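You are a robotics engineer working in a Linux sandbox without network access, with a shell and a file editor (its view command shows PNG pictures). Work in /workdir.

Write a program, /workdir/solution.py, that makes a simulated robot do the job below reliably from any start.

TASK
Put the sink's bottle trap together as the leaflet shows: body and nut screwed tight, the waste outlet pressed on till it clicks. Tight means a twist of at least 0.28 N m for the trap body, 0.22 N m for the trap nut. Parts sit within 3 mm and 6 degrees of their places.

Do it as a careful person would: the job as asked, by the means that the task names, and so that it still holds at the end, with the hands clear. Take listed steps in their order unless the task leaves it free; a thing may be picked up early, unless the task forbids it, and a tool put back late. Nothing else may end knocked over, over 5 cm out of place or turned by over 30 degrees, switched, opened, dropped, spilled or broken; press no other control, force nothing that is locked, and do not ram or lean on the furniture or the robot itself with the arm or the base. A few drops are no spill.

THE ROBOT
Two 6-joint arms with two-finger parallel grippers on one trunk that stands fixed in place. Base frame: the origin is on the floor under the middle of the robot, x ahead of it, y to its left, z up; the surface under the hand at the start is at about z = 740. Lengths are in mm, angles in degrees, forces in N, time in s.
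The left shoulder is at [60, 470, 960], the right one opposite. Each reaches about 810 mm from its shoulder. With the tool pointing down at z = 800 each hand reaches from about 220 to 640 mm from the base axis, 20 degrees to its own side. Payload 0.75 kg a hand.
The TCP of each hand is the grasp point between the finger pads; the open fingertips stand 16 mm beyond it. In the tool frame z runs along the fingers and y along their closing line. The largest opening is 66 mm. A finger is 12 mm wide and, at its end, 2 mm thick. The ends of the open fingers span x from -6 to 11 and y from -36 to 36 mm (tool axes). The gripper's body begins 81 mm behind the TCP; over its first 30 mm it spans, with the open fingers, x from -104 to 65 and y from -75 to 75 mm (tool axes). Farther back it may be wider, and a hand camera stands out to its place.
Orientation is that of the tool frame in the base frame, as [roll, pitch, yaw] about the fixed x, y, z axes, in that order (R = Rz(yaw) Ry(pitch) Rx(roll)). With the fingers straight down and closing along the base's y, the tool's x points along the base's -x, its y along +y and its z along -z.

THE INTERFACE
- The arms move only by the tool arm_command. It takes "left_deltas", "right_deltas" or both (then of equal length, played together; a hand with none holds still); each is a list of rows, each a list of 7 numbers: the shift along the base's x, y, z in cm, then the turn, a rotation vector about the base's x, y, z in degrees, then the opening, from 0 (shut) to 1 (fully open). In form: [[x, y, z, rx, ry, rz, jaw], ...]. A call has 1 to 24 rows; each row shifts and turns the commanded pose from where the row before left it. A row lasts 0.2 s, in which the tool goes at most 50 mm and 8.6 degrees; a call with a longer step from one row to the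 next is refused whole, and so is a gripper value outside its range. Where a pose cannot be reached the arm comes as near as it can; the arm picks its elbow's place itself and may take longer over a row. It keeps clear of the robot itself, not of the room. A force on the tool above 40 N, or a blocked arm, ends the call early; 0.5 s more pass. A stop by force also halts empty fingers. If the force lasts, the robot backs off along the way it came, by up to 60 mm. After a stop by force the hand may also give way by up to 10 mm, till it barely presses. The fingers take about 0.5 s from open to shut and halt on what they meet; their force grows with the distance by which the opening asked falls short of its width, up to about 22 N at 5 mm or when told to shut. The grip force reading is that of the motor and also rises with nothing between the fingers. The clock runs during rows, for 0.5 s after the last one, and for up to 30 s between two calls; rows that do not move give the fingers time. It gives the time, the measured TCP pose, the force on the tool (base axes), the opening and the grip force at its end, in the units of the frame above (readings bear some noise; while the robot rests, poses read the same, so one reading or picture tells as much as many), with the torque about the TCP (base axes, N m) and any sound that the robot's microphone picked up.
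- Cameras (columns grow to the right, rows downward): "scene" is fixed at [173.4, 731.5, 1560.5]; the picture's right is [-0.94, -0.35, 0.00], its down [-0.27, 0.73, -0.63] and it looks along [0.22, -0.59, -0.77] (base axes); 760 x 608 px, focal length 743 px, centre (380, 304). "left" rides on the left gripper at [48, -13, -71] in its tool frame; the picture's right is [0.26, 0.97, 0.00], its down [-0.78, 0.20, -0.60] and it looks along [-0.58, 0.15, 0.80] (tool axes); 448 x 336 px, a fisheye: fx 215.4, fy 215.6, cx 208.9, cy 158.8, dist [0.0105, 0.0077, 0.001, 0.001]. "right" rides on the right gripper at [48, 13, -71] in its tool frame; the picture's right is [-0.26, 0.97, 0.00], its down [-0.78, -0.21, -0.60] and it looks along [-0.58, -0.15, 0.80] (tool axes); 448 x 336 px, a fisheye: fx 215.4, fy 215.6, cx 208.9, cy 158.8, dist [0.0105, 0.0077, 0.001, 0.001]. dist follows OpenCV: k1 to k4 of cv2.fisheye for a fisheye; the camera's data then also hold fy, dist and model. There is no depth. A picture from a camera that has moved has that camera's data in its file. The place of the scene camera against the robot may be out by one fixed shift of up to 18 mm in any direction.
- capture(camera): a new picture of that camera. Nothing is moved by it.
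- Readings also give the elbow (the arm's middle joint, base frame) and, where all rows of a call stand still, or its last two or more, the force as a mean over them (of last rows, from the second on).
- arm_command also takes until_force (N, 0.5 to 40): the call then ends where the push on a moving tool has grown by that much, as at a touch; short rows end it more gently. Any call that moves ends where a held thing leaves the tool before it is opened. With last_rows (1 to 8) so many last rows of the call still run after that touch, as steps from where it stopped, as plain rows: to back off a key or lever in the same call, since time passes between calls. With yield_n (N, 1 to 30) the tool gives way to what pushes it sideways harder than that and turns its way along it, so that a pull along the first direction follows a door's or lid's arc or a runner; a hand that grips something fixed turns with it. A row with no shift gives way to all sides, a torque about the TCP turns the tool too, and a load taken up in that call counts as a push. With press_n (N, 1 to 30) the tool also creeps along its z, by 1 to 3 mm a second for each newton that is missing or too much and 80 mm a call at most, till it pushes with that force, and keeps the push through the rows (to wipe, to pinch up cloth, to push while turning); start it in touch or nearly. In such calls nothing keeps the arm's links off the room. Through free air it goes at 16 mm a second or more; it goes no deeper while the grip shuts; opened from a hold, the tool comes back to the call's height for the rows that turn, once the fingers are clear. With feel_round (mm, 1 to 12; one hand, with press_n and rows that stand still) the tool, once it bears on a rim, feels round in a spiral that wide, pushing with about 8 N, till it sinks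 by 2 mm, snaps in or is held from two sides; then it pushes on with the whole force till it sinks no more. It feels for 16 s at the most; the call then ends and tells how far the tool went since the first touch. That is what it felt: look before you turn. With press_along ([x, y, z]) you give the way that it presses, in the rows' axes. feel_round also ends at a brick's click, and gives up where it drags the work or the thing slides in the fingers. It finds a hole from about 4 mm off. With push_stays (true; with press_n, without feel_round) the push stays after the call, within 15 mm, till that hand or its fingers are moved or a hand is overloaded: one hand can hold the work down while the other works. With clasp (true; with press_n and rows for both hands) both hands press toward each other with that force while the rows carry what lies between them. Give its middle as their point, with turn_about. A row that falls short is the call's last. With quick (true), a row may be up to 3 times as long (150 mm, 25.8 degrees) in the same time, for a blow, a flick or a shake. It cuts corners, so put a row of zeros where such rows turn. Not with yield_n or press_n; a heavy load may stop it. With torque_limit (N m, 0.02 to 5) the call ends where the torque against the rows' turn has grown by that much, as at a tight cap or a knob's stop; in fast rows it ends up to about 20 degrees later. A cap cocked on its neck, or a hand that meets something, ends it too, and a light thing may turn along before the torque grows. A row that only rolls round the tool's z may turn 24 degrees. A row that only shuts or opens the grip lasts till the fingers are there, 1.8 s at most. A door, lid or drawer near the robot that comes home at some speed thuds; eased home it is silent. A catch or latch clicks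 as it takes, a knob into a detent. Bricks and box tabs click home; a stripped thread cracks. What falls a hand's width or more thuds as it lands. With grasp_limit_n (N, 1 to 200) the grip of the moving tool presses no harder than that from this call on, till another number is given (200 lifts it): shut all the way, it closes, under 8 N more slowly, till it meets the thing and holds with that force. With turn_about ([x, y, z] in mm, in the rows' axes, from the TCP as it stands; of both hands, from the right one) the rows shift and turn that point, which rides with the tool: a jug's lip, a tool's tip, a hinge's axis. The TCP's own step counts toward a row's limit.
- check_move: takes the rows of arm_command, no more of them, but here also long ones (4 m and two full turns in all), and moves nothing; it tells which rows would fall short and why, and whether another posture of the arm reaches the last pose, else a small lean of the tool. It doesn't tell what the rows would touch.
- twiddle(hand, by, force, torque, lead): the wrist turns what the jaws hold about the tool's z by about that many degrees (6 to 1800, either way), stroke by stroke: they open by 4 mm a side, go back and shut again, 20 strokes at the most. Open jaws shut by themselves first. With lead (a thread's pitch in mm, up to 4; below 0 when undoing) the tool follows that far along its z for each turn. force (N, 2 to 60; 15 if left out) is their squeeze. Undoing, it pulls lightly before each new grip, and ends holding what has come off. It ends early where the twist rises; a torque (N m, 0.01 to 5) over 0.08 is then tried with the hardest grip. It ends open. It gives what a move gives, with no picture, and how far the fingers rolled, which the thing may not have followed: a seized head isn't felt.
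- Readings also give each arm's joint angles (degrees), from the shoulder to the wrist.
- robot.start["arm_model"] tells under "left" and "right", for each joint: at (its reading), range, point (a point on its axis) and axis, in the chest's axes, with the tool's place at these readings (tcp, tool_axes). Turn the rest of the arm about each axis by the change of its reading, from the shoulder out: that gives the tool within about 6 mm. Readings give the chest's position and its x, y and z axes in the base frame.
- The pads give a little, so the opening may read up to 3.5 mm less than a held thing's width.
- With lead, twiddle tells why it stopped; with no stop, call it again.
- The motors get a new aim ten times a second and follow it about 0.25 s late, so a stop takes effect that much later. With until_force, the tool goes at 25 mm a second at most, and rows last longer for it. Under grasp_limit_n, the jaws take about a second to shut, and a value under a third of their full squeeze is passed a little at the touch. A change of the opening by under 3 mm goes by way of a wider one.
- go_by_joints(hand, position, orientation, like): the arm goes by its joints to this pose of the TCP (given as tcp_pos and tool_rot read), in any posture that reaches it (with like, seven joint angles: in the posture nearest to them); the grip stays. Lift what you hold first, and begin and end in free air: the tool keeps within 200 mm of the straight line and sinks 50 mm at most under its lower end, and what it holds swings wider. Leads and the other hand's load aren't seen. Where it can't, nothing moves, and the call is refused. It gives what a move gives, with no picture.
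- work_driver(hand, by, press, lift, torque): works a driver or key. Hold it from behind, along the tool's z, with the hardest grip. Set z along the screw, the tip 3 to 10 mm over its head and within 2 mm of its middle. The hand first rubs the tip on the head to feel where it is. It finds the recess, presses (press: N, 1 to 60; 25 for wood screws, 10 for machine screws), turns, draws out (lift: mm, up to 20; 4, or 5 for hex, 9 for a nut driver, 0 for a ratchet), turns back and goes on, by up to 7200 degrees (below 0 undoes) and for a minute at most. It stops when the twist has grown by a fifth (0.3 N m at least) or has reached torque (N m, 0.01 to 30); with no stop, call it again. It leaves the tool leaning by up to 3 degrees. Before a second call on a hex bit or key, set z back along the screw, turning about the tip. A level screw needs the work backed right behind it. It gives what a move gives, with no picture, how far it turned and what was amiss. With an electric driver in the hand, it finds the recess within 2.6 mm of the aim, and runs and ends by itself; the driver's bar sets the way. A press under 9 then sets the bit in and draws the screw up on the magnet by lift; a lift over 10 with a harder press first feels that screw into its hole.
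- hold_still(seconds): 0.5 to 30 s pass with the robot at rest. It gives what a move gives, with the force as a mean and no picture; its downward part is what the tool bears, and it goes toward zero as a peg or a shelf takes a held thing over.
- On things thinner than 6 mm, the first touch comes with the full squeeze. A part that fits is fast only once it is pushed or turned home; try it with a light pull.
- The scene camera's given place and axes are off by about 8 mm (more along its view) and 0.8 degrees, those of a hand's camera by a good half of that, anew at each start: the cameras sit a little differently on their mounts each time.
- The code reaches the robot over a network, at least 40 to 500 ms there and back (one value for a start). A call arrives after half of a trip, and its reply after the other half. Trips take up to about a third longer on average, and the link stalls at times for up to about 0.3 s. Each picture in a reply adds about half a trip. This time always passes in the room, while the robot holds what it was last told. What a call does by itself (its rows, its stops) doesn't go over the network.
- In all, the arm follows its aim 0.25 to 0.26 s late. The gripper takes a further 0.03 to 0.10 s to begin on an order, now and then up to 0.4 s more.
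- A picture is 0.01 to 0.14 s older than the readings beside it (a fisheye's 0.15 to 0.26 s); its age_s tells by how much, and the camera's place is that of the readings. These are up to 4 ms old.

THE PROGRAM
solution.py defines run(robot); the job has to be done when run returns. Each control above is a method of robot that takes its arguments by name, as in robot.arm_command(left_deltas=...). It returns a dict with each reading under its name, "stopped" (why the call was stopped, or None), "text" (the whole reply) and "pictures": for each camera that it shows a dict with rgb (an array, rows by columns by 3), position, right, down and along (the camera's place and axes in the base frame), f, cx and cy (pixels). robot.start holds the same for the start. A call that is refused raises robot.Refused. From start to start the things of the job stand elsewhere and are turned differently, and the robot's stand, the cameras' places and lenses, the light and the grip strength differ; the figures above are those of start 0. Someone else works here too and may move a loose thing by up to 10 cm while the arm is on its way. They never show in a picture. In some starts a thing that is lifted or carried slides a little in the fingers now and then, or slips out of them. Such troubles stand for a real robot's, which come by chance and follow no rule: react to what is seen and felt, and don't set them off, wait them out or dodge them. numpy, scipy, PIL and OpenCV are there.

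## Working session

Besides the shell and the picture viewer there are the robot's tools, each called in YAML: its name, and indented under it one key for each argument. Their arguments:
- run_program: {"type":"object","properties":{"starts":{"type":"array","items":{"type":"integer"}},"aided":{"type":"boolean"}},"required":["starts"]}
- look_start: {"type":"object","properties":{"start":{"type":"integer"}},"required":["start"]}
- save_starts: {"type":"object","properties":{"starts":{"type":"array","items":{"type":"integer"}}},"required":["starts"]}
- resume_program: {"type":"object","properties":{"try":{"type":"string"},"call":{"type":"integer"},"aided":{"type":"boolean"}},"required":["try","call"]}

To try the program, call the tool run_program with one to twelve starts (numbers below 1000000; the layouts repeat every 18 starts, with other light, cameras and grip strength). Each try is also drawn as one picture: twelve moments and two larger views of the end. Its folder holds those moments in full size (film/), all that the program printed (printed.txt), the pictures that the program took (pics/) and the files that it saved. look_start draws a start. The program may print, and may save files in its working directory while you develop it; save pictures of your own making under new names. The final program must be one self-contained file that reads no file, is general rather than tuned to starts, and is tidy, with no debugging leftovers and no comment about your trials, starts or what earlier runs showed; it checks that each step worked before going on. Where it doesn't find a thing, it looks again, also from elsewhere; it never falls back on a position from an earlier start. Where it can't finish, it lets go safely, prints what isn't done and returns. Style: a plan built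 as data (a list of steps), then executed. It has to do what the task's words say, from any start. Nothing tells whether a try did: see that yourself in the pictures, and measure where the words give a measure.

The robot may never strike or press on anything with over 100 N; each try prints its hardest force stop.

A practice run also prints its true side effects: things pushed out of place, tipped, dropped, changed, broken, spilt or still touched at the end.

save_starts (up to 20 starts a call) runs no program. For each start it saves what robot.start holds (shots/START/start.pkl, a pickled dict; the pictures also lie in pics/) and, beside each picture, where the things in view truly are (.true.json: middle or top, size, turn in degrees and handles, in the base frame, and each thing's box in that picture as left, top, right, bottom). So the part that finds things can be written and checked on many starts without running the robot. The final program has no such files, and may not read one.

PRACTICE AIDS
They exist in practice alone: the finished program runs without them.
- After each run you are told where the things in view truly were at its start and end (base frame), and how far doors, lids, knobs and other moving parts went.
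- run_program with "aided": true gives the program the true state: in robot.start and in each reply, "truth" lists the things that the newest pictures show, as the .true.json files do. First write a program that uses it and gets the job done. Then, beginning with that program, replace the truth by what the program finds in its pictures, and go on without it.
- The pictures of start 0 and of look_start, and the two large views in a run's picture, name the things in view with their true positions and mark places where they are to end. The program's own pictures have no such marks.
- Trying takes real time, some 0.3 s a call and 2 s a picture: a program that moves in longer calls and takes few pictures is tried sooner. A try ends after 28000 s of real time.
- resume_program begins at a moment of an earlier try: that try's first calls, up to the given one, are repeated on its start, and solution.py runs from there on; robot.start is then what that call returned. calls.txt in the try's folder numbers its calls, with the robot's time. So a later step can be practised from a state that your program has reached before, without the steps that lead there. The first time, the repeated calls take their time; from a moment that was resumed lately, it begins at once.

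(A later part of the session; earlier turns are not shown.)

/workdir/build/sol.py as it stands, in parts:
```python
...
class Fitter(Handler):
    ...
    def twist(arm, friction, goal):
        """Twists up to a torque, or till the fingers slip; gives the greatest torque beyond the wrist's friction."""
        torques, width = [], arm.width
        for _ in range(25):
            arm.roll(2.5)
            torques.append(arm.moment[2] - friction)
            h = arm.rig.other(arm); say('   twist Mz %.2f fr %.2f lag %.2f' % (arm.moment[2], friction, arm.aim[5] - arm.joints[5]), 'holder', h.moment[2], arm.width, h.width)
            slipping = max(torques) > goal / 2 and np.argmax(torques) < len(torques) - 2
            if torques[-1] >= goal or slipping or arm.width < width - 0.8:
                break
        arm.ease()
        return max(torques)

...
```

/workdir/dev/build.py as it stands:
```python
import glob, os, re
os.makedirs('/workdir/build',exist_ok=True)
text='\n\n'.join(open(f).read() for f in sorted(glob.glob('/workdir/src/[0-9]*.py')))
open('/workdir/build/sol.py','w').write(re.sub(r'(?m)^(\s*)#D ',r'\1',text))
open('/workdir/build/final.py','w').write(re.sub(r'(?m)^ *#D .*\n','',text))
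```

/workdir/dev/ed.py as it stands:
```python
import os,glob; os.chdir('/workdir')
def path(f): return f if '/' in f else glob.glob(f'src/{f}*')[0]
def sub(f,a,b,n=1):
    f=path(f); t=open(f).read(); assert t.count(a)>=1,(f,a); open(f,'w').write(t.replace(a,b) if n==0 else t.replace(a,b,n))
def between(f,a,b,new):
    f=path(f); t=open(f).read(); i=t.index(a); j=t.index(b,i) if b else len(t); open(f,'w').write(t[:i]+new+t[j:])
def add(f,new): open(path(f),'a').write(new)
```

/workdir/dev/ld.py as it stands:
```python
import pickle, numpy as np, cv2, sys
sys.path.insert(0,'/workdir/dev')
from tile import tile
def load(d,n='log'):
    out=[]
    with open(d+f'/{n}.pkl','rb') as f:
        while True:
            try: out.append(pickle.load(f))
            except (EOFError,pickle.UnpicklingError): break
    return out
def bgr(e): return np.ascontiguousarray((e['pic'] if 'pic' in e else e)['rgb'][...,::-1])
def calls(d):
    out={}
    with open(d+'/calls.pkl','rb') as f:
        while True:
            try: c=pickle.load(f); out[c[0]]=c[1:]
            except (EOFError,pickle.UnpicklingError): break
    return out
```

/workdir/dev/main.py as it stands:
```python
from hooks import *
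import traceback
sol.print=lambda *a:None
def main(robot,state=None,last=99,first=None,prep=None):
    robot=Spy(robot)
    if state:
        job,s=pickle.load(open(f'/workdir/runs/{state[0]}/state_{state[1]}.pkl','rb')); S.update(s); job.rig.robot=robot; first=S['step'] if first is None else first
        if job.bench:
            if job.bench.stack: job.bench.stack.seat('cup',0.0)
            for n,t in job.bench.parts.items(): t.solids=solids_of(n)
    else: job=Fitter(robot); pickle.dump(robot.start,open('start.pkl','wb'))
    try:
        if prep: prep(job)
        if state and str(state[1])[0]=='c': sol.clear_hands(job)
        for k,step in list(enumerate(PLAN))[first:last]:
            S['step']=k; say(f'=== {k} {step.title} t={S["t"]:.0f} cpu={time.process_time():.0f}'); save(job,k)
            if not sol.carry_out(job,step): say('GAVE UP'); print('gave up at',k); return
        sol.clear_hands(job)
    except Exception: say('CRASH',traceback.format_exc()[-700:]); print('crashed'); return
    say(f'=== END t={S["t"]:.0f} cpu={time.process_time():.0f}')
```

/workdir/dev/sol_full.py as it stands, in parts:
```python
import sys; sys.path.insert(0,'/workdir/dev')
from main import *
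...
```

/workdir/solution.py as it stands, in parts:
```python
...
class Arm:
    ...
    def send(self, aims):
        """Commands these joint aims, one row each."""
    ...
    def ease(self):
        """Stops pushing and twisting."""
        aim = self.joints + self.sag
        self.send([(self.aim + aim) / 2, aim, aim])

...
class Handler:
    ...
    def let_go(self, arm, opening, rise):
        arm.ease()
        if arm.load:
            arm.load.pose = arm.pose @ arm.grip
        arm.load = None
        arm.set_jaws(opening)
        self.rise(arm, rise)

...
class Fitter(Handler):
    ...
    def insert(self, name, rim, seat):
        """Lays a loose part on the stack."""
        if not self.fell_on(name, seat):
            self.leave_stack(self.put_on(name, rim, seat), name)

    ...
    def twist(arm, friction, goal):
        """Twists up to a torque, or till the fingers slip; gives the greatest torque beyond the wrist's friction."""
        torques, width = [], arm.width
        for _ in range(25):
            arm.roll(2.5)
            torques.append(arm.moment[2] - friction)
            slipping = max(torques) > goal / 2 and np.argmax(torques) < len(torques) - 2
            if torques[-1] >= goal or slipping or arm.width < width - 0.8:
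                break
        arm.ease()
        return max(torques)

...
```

run_program:
  starts: [400,401,402,403,404,405,406,407,408,409,410,411]

```text
start 400: the program ran to its end; ended at 1162 s after 567 calls; force stops 0; side effects: none; picture: runs/032_start400/film.png
truly, at the start (base frame, mm): trap cup middle [531.0, 24.0, 773.0], turned 31.0 degrees; black trap seal middle [288.0, 322.0, 754.0], turned -88.0 degrees; inlet pipe middle [513.0, -89.0, 794.0], turned -12.0 degrees; red washer middle [496.0, 129.0, 744.0], turned 94.0 degrees; waste sieve middle [441.0, 25.0, 758.0], turned 137.0 degrees; trap body middle [382.0, 312.0, 786.0], turned -115.0 degrees; trap nut middle [303.0, 95.0, 752.0], turned 19.0 degrees; waste outlet middle [562.0, -194.0, 761.0], turned 106.0 degrees; blue tray middle [354.0, 289.0, 746.0], turned -88.0 degrees; blue tray middle [409.0, -131.0, 746.0], turned -88.0 degrees; bottle trap leaflet middle [705.0, 216.0, 873.0], turned -87.0 degrees
truly, at the end (base frame, mm): trap cup middle [342.0, 14.0, 773.0], turned -116.0 degrees; black trap seal middle [342.0, 14.0, 794.0], turned 161.0 degrees; inlet pipe middle [342.0, 15.0, 886.0], turned 11.0 degrees; waste sieve middle [343.0, 14.0, 959.0], turned -160.0 degrees; trap body middle [347.0, 28.0, 838.0], turned 71.0 degrees; trap nut middle [342.0, 14.0, 881.0], turned -35.0 degrees; waste outlet middle [342.0, 15.0, 941.0], turned 168.0 degrees; blue tray middle [354.0, 289.0, 746.0], turned -88.0 degrees; blue tray middle [409.0, -131.0, 746.0], turned -88.0 degrees
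The body is tightened with 0.44 N m.
The nut is tightened with 0.33 N m.
The bottle trap is put together.

start 401: the program ran to its end; ended at 944 s after 601 calls; force stops 0; side effects: none; picture: runs/032_start401/film.png
truly, at the start (base frame, mm): trap cup middle [432.0, 115.0, 773.0], turned 38.0 degrees; black trap seal middle [349.0, 396.0, 754.0], turned -83.0 degrees; inlet pipe middle [449.0, -57.0, 794.0], turned -59.0 degrees; red washer middle [336.0, 138.0, 744.0], turned -15.0 degrees; waste sieve middle [536.0, 183.0, 758.0], turned -159.0 degrees; trap body middle [369.0, 306.0, 786.0], turned 166.0 degrees; trap nut middle [380.0, -84.0, 756.0], turned -168.0 degrees; waste outlet middle [553.0, -36.0, 761.0], turned -108.0 degrees; blue tray middle [408.0, -70.0, 746.0], turned -76.0 degrees; blue tray middle [418.0, 370.0, 746.0], turned -83.0 degrees
truly, at the end (base frame, mm): trap cup middle [390.0, 75.0, 773.0], turned -95.0 degrees; black trap seal middle [390.0, 75.0, 794.0], turned 144.0 degrees; waste sieve middle [391.0, 75.0, 959.0], turned -158.0 degrees; trap body middle [396.0, 88.0, 838.0], turned 69.0 degrees; trap nut middle [390.0, 75.0, 881.0], turned -162.0 degrees; waste outlet middle [391.0, 75.0, 941.0], turned -57.0 degrees; blue tray middle [418.0, 370.0, 746.0], turned -83.0 degrees; blue tray middle [408.0, -70.0, 746.0], turned -76.0 degrees; bottle trap leaflet middle [697.0, 296.0, 873.0], turned -95.0 degrees
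The body is tightened with 0.41 N m.
The nut is tightened with 0.26 N m.
The bottle trap is put together.

start 402: the program ran to its end; ended at 1018 s after 608 calls; force stops 0; side effects: none; picture: runs/032_start402/film.png
truly, at the start (base frame, mm): trap cup middle [317.0, -11.0, 773.0], turned 124.0 degrees; black trap seal middle [391.0, 270.0, 754.0], turned -96.0 degrees; inlet pipe middle [436.0, 31.0, 790.0], turned -102.0 degrees; red washer middle [310.0, 71.0, 744.0], turned -147.0 degrees; waste sieve middle [382.0, -234.0, 762.0], turned -43.0 degrees; trap body middle [548.0, 177.0, 786.0], turned 30.0 degrees; trap nut middle [627.0, -141.0, 752.0], turned -23.0 degrees; waste outlet middle [567.0, -324.0, 761.0], turned 58.0 degrees; blue tray middle [458.0, -175.0, 746.0], turned -90.0 degrees; blue tray middle [452.0, 228.0, 746.0], turned -96.0 degrees
truly, at the end (base frame, mm): trap cup middle [360.0, -44.0, 773.0], turned 84.0 degrees; black trap seal middle [360.0, -44.0, 794.0], turned -78.0 degrees; inlet pipe middle [360.0, -44.0, 886.0], turned -115.0 degrees; waste sieve middle [360.0, -44.0, 959.0], turned -77.0 degrees; trap body middle [369.0, -55.0, 838.0], turned -50.0 degrees; trap nut middle [360.0, -44.0, 881.0], turned 24.0 degrees; waste outlet middle [360.0, -44.0, 941.0], turned 94.0 degrees; blue tray middle [452.0, 229.0, 746.0], turned -96.0 degrees; blue tray middle [458.0, -176.0, 746.0], turned -90.0 degrees
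The body is tightened with 0.50 N m.
The nut is tightened with 0.36 N m.
The bottle trap is put together.

start 403: the program ran to its end; ended at 1026 s after 555 calls; force stops 0; side effects: none; picture: runs/032_start403/film.png
truly, at the start (base frame, mm): trap cup middle [296.0, 179.0, 773.0], turned 90.0 degrees; black trap seal middle [260.0, 401.0, 754.0], turned -83.0 degrees; inlet pipe middle [455.0, 187.0, 790.0], turned 140.0 degrees; red washer middle [318.0, 321.0, 748.0], turned -104.0 degrees; waste sieve middle [405.0, 115.0, 758.0], turned 129.0 degrees; trap body middle [359.0, 500.0, 782.0], turned -135.0 degrees; trap nut middle [527.0, 24.0, 752.0], turned 100.0 degrees; waste outlet middle [444.0, -146.0, 761.0], turned 6.0 degrees; blue tray middle [358.0, -25.0, 746.0], turned -90.0 degrees; blue tray middle [328.0, 374.0, 746.0], turned -83.0 degrees; bottle trap leaflet middle [660.0, 312.0, 873.0], turned -106.0 degrees
truly, at the end (base frame, mm): trap cup middle [341.0, 17.0, 777.0], turned -30.0 degrees; black trap seal middle [342.0, 18.0, 798.0], turned 151.0 degrees; inlet pipe middle [341.0, 17.0, 890.0], turned -117.0 degrees; waste sieve middle [341.0, 17.0, 963.0], turned 147.0 degrees; trap body middle [346.0, 31.0, 842.0], turned 71.0 degrees; trap nut middle [341.0, 17.0, 885.0], turned 164.0 degrees; waste outlet middle [341.0, 17.0, 945.0], turned 23.0 degrees; blue tray middle [328.0, 373.0, 746.0], turned -83.0 degrees; bottle trap leaflet middle [660.0, 312.0, 873.0], turned -106.0 degrees; blue tray middle [359.0, -26.0, 746.0], turned -90.0 degrees
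The body is tightened with 0.46 N m.
The nut is tightened with 0.35 N m.
The bottle trap is put together.

start 404: the program ran to its end; ended at 1463 s after 730 calls; force stops 0; side effects: none; picture: runs/032_start404/film.png
truly, at the start (base frame, mm): trap cup middle [463.0, 209.0, 773.0], turned -28.0 degrees; black trap seal middle [266.0, 413.0, 754.0], turned -94.0 degrees; inlet pipe middle [372.0, 234.0, 790.0], turned -29.0 degrees; red washer middle [405.0, 107.0, 744.0], turned 162.0 degrees; waste sieve middle [345.0, -8.0, 762.0], turned -29.0 degrees; trap body middle [376.0, 320.0, 786.0], turned 173.0 degrees; trap nut middle [310.0, 87.0, 752.0], turned 108.0 degrees; waste outlet middle [506.0, -116.0, 761.0], turned -4.0 degrees; blue tray middle [358.0, -25.0, 746.0], turned -90.0 degrees; blue tray middle [329.0, 374.0, 746.0], turned -94.0 degrees; bottle trap leaflet middle [646.0, 311.0, 873.0], turned -92.0 degrees
truly, at the end (base frame, mm): trap cup middle [360.0, -165.0, 773.0], turned -141.0 degrees; black trap seal middle [360.0, -165.0, 794.0], turned 60.0 degrees; inlet pipe middle [360.0, -165.0, 886.0], turned -70.0 degrees; waste sieve middle [360.0, -165.0, 959.0], turned -41.0 degrees; trap body middle [368.0, -177.0, 838.0], turned -56.0 degrees; trap nut middle [360.0, -165.0, 881.0], turned 63.0 degrees; waste outlet middle [360.0, -165.0, 941.0], turned 54.0 degrees; blue tray middle [329.0, 374.0, 746.0], turned -94.0 degrees; bottle trap leaflet middle [646.0, 311.0, 873.0], turned -92.0 degrees; blue tray middle [361.0, -32.0, 746.0], turned -91.0 degrees
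While trying to screw the body on: the stack is not where it was.
The body is tightened with 0.45 N m.
The nut is tightened with 0.39 N m.
The bottle trap is put together.

start 405: the program ran to its end; ended at 900 s after 582 calls; force stops 0; side effects: none; picture: runs/032_start405/film.png
truly, at the start (base frame, mm): trap cup middle [388.0, 147.0, 773.0], turned -169.0 degrees; black trap seal middle [341.0, 361.0, 754.0], turned -93.0 degrees; inlet pipe middle [612.0, -89.0, 790.0], turned -156.0 degrees; red washer middle [292.0, 211.0, 744.0], turned 61.0 degrees; waste sieve middle [423.0, -184.0, 758.0], turned -168.0 degrees; trap body middle [420.0, 255.0, 786.0], turned -20.0 degrees; trap nut middle [563.0, -208.0, 752.0], turned -85.0 degrees; waste outlet middle [579.0, 110.0, 761.0], turned -175.0 degrees; blue tray middle [458.0, -75.0, 746.0], turned -90.0 degrees; blue tray middle [404.0, 323.0, 746.0], turned -93.0 degrees
truly, at the end (base frame, mm): trap cup middle [365.0, 68.0, 773.0], turned -60.0 degrees; black trap seal middle [366.0, 69.0, 794.0], turned 62.0 degrees; inlet pipe middle [365.0, 68.0, 886.0], turned -139.0 degrees; waste sieve middle [366.0, 68.0, 959.0], turned 167.0 degrees; trap body middle [371.0, 82.0, 838.0], turned 69.0 degrees; trap nut middle [365.0, 68.0, 881.0], turned -98.0 degrees; waste outlet middle [365.0, 68.0, 941.0], turned 165.0 degrees; blue tray middle [404.0, 323.0, 746.0], turned -93.0 degrees; blue tray middle [458.0, -75.0, 746.0], turned -90.0 degrees
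The body is tightened with 0.42 N m.
The nut is tightened with 0.47 N m.
The bottle trap is put together.

start 406: the program ran to its end; ended at 1184 s after 683 calls; force stops 0; side effects: none; picture: runs/032_start406/film.png
truly, at the start (base frame, mm): trap cup middle [523.0, 5.0, 773.0], turned 81.0 degrees; black trap seal middle [337.0, 316.0, 754.0], turned -88.0 degrees; inlet pipe middle [302.0, 27.0, 790.0], turned 137.0 degrees; red washer middle [516.0, 146.0, 744.0], turned -91.0 degrees; waste sieve middle [389.0, 29.0, 758.0], turned -137.0 degrees; trap body middle [443.0, 346.0, 786.0], turned 2.0 degrees; trap nut middle [357.0, 109.0, 752.0], turned -123.0 degrees; waste outlet middle [570.0, -106.0, 761.0], turned 43.0 degrees; blue tray middle [347.0, -144.0, 746.0], turned -96.0 degrees; blue tray middle [403.0, 283.0, 746.0], turned -88.0 degrees
truly, at the end (base frame, mm): trap cup middle [362.0, -187.0, 777.0], turned 75.0 degrees; black trap seal middle [362.0, -187.0, 798.0], turned 54.0 degrees; inlet pipe middle [362.0, -187.0, 890.0], turned 116.0 degrees; waste sieve middle [362.0, -186.0, 963.0], turned -152.0 degrees; trap body middle [370.0, -198.0, 842.0], turned -55.0 degrees; trap nut middle [362.0, -187.0, 885.0], turned -166.0 degrees; waste outlet middle [362.0, -187.0, 945.0], turned 51.0 degrees; blue tray middle [403.0, 284.0, 746.0], turned -88.0 degrees; blue tray middle [342.0, -139.0, 746.0], turned -95.0 degrees
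While trying to lay the seal on the cup: the seal doesn't go down to its seat.
The body is tightened with 0.55 N m.
The nut is tightened with 0.38 N m.
The bottle trap is put together.

start 407: the program ran to its end; ended at 878 s after 539 calls; force stops 0; side effects: none; picture: runs/032_start407/film.png
truly, at the start (base frame, mm): trap cup middle [595.0, 206.0, 773.0], turned -126.0 degrees; black trap seal middle [450.0, 434.0, 754.0], turned -94.0 degrees; inlet pipe middle [451.0, -58.0, 794.0], turned 131.0 degrees; red washer middle [428.0, 246.0, 744.0], turned 168.0 degrees; waste sieve middle [385.0, 132.0, 758.0], turned 103.0 degrees; trap body middle [600.0, 432.0, 786.0], turned -19.0 degrees; trap nut middle [461.0, -171.0, 752.0], turned 34.0 degrees; waste outlet middle [523.0, -51.0, 765.0], turned 91.0 degrees; blue tray middle [512.0, 395.0, 746.0], turned -94.0 degrees; blue tray middle [518.0, -22.0, 746.0], turned -90.0 degrees
truly, at the end (base frame, mm): trap cup middle [345.0, 7.0, 773.0], turned -4.0 degrees; black trap seal middle [345.0, 7.0, 794.0], turned 88.0 degrees; inlet pipe middle [345.0, 8.0, 886.0], turned -66.0 degrees; waste sieve middle [345.0, 7.0, 959.0], turned 107.0 degrees; trap body middle [350.0, 21.0, 838.0], turned 70.0 degrees; trap nut middle [345.0, 7.0, 881.0], turned 152.0 degrees; waste outlet middle [345.0, 8.0, 941.0], turned 108.0 degrees; blue tray middle [512.0, 395.0, 746.0], turned -94.0 degrees
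The body is tightened with 0.52 N m.
The nut is tightened with 0.47 N m.
The bottle trap is put together.

start 408: the program ran to its end; ended at 1149 s after 697 calls; force stops 0; side effects: none; picture: runs/032_start408/film.png
truly, at the start (base frame, mm): trap cup middle [512.0, 49.0, 773.0], turned 14.0 degrees; black trap seal middle [366.0, 317.0, 754.0], turned -96.0 degrees; inlet pipe middle [555.0, -107.0, 790.0], turned 172.0 degrees; red washer middle [304.0, 118.0, 744.0], turned -44.0 degrees; waste sieve middle [424.0, -79.0, 762.0], turned -180.0 degrees; trap body middle [401.0, 96.0, 782.0], turned 43.0 degrees; trap nut middle [283.0, 14.0, 752.0], turned 72.0 degrees; waste outlet middle [527.0, -283.0, 761.0], turned 81.0 degrees; blue tray middle [408.0, -125.0, 746.0], turned -90.0 degrees; blue tray middle [427.0, 275.0, 746.0], turned -96.0 degrees
truly, at the end (base frame, mm): trap cup middle [343.0, -167.0, 777.0], turned 111.0 degrees; black trap seal middle [343.0, -167.0, 798.0], turned 20.0 degrees; inlet pipe middle [342.0, -167.0, 890.0], turned 174.0 degrees; waste sieve middle [343.0, -167.0, 963.0], turned 164.0 degrees; trap body middle [351.0, -178.0, 842.0], turned -55.0 degrees; trap nut middle [343.0, -167.0, 885.0], turned 34.0 degrees; waste outlet middle [342.0, -167.0, 945.0], turned 106.0 degrees; blue tray middle [427.0, 275.0, 746.0], turned -96.0 degrees; blue tray middle [408.0, -125.0, 746.0], turned -90.0 degrees
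While trying to stand the cup ready: the left arm stopped short: stopped in row 10 (left hand): the held thing left the tool; the commanded pose is now the measured one.
While trying to stand the cup ready: the cup is not in the fingers.
While clearing the hands: the left arm stopped short: stopped in row 2 (left hand): the held thing left the tool; the commanded pose is now the measured one.
The body is tightened with 0.37 N m.
The nut is tightened with 0.27 N m.
The bottle trap is put together.

start 409: the program ran to its end; ended at 1002 s after 593 calls; force stops 0; side effects: none; picture: runs/032_start409/film.png
truly, at the start (base frame, mm): trap cup middle [396.0, 90.0, 773.0], turned 177.0 degrees; black trap seal middle [284.0, 345.0, 754.0], turned -88.0 degrees; inlet pipe middle [443.0, -189.0, 790.0], turned -138.0 degrees; red washer middle [234.0, 153.0, 744.0], turned 23.0 degrees; waste sieve middle [301.0, 43.0, 758.0], turned -135.0 degrees; trap body middle [400.0, 299.0, 786.0], turned 100.0 degrees; trap nut middle [475.0, 127.0, 752.0], turned -169.0 degrees; waste outlet middle [333.0, -204.0, 761.0], turned 87.0 degrees; blue tray middle [358.0, -75.0, 746.0], turned -90.0 degrees; blue tray middle [351.0, 312.0, 746.0], turned -88.0 degrees; bottle trap leaflet middle [654.0, 253.0, 873.0], turned -90.0 degrees
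truly, at the end (base frame, mm): trap cup middle [392.0, 67.0, 773.0], turned -173.0 degrees; black trap seal middle [392.0, 67.0, 794.0], turned -83.0 degrees; inlet pipe middle [392.0, 67.0, 886.0], turned -113.0 degrees; waste sieve middle [392.0, 67.0, 959.0], turned -140.0 degrees; trap body middle [397.0, 80.0, 838.0], turned 68.0 degrees; trap nut middle [392.0, 67.0, 881.0], turned -107.0 degrees; waste outlet middle [392.0, 67.0, 941.0], turned 69.0 degrees; blue tray middle [351.0, 312.0, 746.0], turned -88.0 degrees; bottle trap leaflet middle [654.0, 253.0, 873.0], turned -90.0 degrees; blue tray middle [358.0, -75.0, 746.0], turned -90.0 degrees
The body is tightened with 0.42 N m.
The nut is tightened with 0.32 N m.
The bottle trap is put together.

start 410: the program ran to its end; ended at 818 s after 509 calls; force stops 0; side effects: none; picture: runs/032_start410/film.png
truly, at the start (base frame, mm): trap cup middle [312.0, 80.0, 773.0], turned 30.0 degrees; black trap seal middle [293.0, 343.0, 754.0], turned -86.0 degrees; inlet pipe middle [446.0, 126.0, 790.0], turned 86.0 degrees; red washer middle [300.0, 161.0, 744.0], turned 88.0 degrees; waste sieve middle [455.0, -226.0, 758.0], turned 112.0 degrees; trap body middle [356.0, 252.0, 786.0], turned -173.0 degrees; trap nut middle [509.0, -31.0, 752.0], turned 143.0 degrees; waste outlet middle [349.0, -243.0, 761.0], turned -165.0 degrees; blue tray middle [361.0, 313.0, 746.0], turned -86.0 degrees; blue tray middle [317.0, -68.0, 746.0], turned -88.0 degrees; bottle trap leaflet middle [671.0, 260.0, 873.0], turned -102.0 degrees
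truly, at the end (base frame, mm): trap cup middle [365.0, 79.0, 773.0], turned -89.0 degrees; black trap seal middle [365.0, 78.0, 794.0], turned -146.0 degrees; inlet pipe middle [365.0, 79.0, 886.0], turned 47.0 degrees; waste sieve middle [365.0, 79.0, 959.0], turned 141.0 degrees; trap body middle [370.0, 92.0, 838.0], turned 71.0 degrees; trap nut middle [365.0, 79.0, 881.0], turned 171.0 degrees; waste outlet middle [365.0, 79.0, 941.0], turned -110.0 degrees; blue tray middle [361.0, 313.0, 746.0], turned -86.0 degrees; blue tray middle [317.0, -68.0, 746.0], turned -88.0 degrees; bottle trap leaflet middle [671.0, 260.0, 873.0], turned -102.0 degrees
The body is tightened with 0.55 N m.
The nut is tightened with 0.39 N m.
The bottle trap is put together.

start 411: the program ran to its end; ended at 1092 s after 585 calls; force stops 0; side effects: none; picture: runs/032_start411/film.png
truly, at the start (base frame, mm): trap cup middle [459.0, 2.0, 773.0], turned -41.0 degrees; black trap seal middle [307.0, 259.0, 754.0], turned -80.0 degrees; inlet pipe middle [357.0, -214.0, 794.0], turned 81.0 degrees; red washer middle [211.0, 15.0, 744.0], turned 88.0 degrees; waste sieve middle [392.0, -335.0, 758.0], turned -102.0 degrees; trap body middle [413.0, 267.0, 786.0], turned 38.0 degrees; trap nut middle [337.0, 41.0, 752.0], turned -98.0 degrees; waste outlet middle [527.0, -222.0, 761.0], turned 13.0 degrees; blue tray middle [358.0, -175.0, 746.0], turned -90.0 degrees; blue tray middle [377.0, 236.0, 746.0], turned -80.0 degrees; bottle trap leaflet middle [670.0, 129.0, 873.0], turned -88.0 degrees
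truly, at the end (base frame, mm): trap cup middle [443.0, 85.0, 773.0], turned 9.0 degrees; black trap seal middle [443.0, 85.0, 794.0], turned -9.0 degrees; inlet pipe middle [443.0, 85.0, 886.0], turned 112.0 degrees; waste sieve middle [443.0, 85.0, 959.0], turned -61.0 degrees; trap body middle [449.0, 98.0, 838.0], turned 65.0 degrees; trap nut middle [443.0, 85.0, 881.0], turned -128.0 degrees; waste outlet middle [443.0, 85.0, 941.0], turned 67.0 degrees; blue tray middle [377.0, 236.0, 746.0], turned -80.0 degrees; blue tray middle [358.0, -175.0, 746.0], turned -90.0 degrees
The body is tightened with 0.44 N m.
The nut is tightened with 0.40 N m.
The bottle trap is put together.
```

```bash
cd /workdir; head -3 runs/032_start401/calls.txt; for d in runs/026_start21[678]; do echo $d; grep -h "twist" $d/dbg.txt | cut -c1-150 | tail -14; done
```

```text
1 4.3 s arm_command
2 5.1 s go_by_joints
3 9.7 s arm_command
runs/026_start216
[237]    twist Mz 0.35 fr 0.05 lag -0.67 holder -0.31 53.7 57.1
[238]    twist Mz 0.59 fr 0.05 lag -1.29 holder -0.43 53.7 57.1
[240]   twisted 0.54 body [407. 106.] z874 yaw66 t0 | body [407. 106.] z874 yaw66 t0 | cup [401.  92.] z818 yaw-5 t0
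[532]    twist Mz 0.20 fr 0.08 lag -0.61 holder -0.19 47.6 56.6
[533]    twist Mz 0.27 fr 0.08 lag -0.65 holder -0.21 47.6 56.6
[534]    twist Mz 0.35 fr 0.08 lag -0.86 holder -0.35 47.6 56.6
[535]    twist Mz 0.45 fr 0.08 lag -1.07 holder -0.36 47.6 56.6
[537]   twisted 0.37 nut [400. 103.] z948 yaw25 t1 | body [405. 116.] z875 yaw72 t1 | cup [400. 101.] z819 yaw3 t1
runs/026_start217
[214]    twist Mz 0.38 fr 0.04 lag -1.15 holder -0.32 53.9 56.9
[215]    twist Mz 0.56 fr 0.04 lag -1.16 holder -0.43 53.9 56.9
[217]   twisted 0.52 body [375. 233.] z863 yaw74 t1 | body [375. 233.] z863 yaw74 t1 | cup [372. 220.] z808 yaw88 t1
[475]    twist Mz 0.18 fr 0.06 lag -1.13 holder -0.15 47.9 56.8
[476]    twist Mz 0.26 fr 0.06 lag -0.74 holder -0.21 47.9 56.8
[477]    twist Mz 0.32 fr 0.06 lag -1.12 holder -0.29 47.9 56.8
[478]    twist Mz 0.43 fr 0.06 lag -1.33 holder -0.3 47.9 56.8
[480]   twisted 0.37 nut [419. 111.] z911 yaw100 t0 | body [424. 125.] z838 yaw69 t0 | cup [419. 111.] z782 yaw84 t0
runs/026_start218
[203]    twist Mz 0.38 fr 0.05 lag -0.77 holder -0.39 53.7 57.0
[204]    twist Mz 0.64 fr 0.05 lag -1.21 holder -0.53 53.7 57.0
[206]   twisted 0.59 body [412.  98.] z827 yaw66 t0 | body [412.  98.] z827 yaw66 t0 | cup [406.  85.] z771 yaw44 t0
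[455]    twist Mz 0.24 fr 0.05 lag -0.79 holder -0.17 47.8 57.0
[456]    twist Mz 0.30 fr 0.05 lag -0.67 holder -0.18 47.8 57.0
[457]    twist Mz 0.35 fr 0.05 lag -1.19 holder -0.32 47.7 57.0
[458]    twist Mz 0.35 fr 0.05 lag -1.25 holder -0.28 47.7 57.0
[459]    twist Mz 0.40 fr 0.05 lag -1.01 holder -0.36 47.7 57.0
[461]   twisted 0.35 nut [398.  94.] z901 yaw147 t0 | body [402. 108.] z828 yaw70 t0 | cup [398.  94.] z772 yaw49 t0
```

View /workdir/runs/032_start401/film.png

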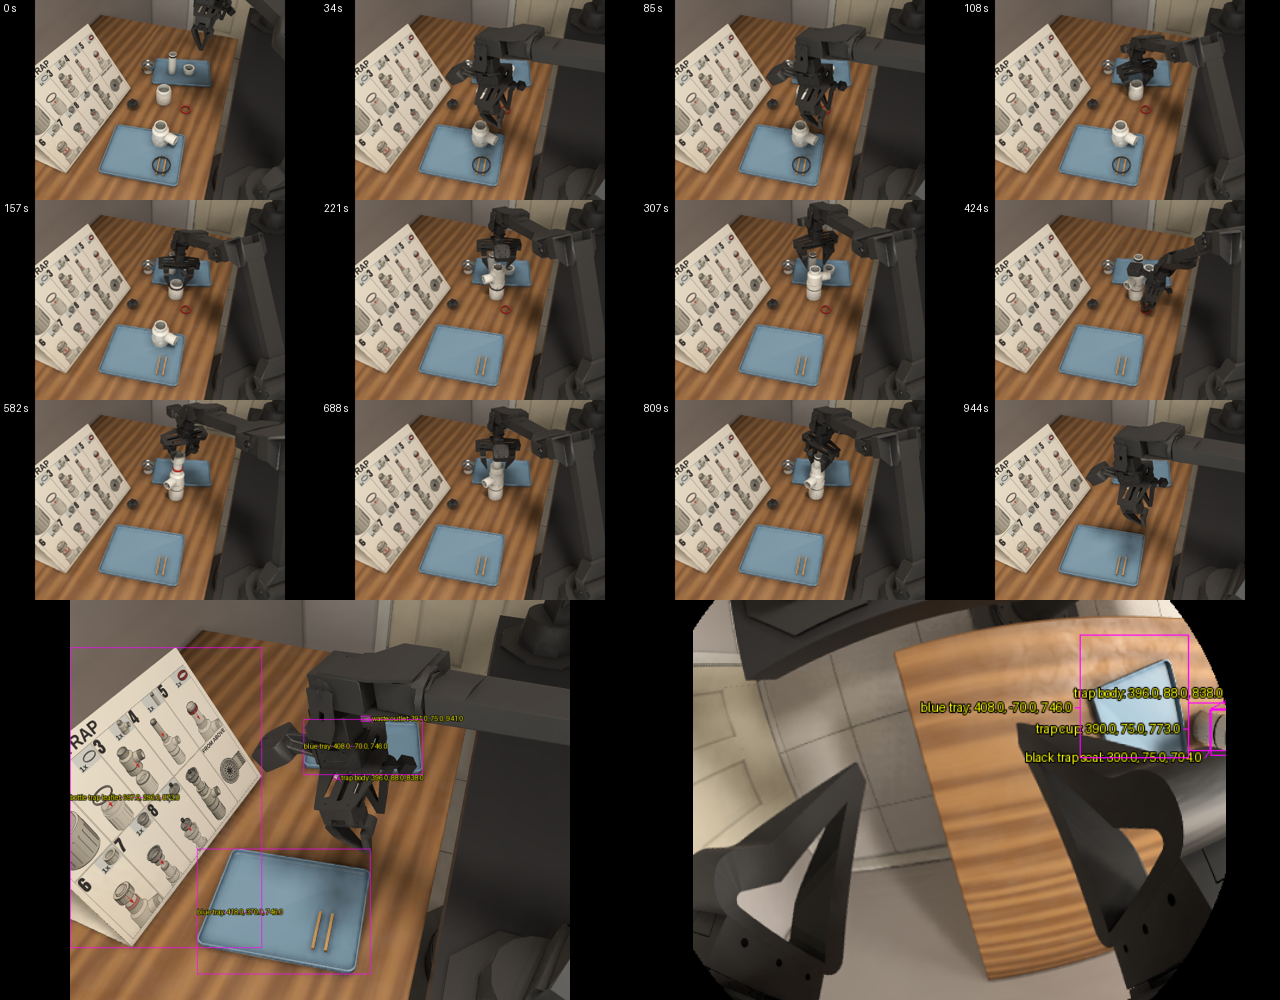

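```bash
cd /workdir && cat dev/sol_full.py; cd dev; python3 - <<'E'
from ld import *
C=calls('/workdir/runs/026_start218'); r=C[459][2]; print([k for k in r]); print(r['text'][:1200])
E
cd ..; cat > /tmp/e2.py <<'E'
import sys; sys.path.insert(0,'/workdir/dev')
from ed import *
sub('70','np.argmax(torques) < len(torques) - 2','np.argmax(torques) < len(torques) - 4')
sub('70','''        arm.ease()
        return max(torques)''','''        #D for _ in range(4): arm.send([arm.aim] * 2); say('   held Mz %.2f' % arm.moment[2], 'holder', h.moment[2])
        arm.ease()
        return max(torques)''')
sub('70',"arm.width, h.width)","arm.width, h.width, arm.force, tr('nut', 'body', 'cup'))")
E
python3 /tmp/e2.py && python3 dev/build.py && cp dev/sol_full.py solution.py; ls runs/032_start400
```

```text
import sys; sys.path.insert(0,'/workdir/dev')
from main import *
def run(robot): main(robot)
['stopped', 'text', 'time_s', 'left_tcp_pos', 'left_tool_rot', 'left_force', 'left_mean force', 'left_moment', 'left_gripper_width', 'left_gripper_force', 'left_joint angles', 'left_elbow', 'right_tcp_pos', 'right_tool_rot', 'right_force', 'right_mean force', 'right_moment', 'right_gripper_width', 'right_gripper_force', 'right_joint angles', 'right_elbow', "left joints allow a turn about the tool's z of", 'chest position', 'chest axes', 'truth']
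time_s: 861.8
left_tcp_pos: [398.6, 93.4, 924.9]
left_tool_rot: [180.0, -1.6, 57.9]
left_force: [2.9, -4.2, 1.2]
left_mean force: [2.99, -3.85, -0.09]
left_moment: [0.11, 0.15, 0.4]
left_gripper_width: 47.7
left_gripper_force: 32.3
left_joint angles: [48.7, 33.0, 0.0, 67.6, -1.6, 80.0, -73.2]
left_elbow: [199.8, 308.2, 1179.0]
right_tcp_pos: [369.5, 102.1, 812.1]
right_tool_rot: [-171.0, 75.2, -108.1]
right_force: [-0.5, 1.1, -0.6]
right_mean force: [0.31, 0.62, 0.09]
right_moment: [-0.06, -0.17, -0.36]
right_gripper_width: 57.0
right_gripper_force: 33.6
right_joint angles: [61.1, 51.8, 0.0, 90.2, -2.3, -37.3, -0.9]
right_elbow: [190.7, -231.3, 1098.7]
left joints allow a turn about the tool's z of: [100.0, -250.0]
chest position: [0.1, 0.1, 959.8]
chest axes: [[1.0, 0.0, 0.0], [0.0, 1.0, 0.0], [0.0, 0.0, 1.0]]
calls.txt
film
film.png
pics
printed.txt
solution.py
```

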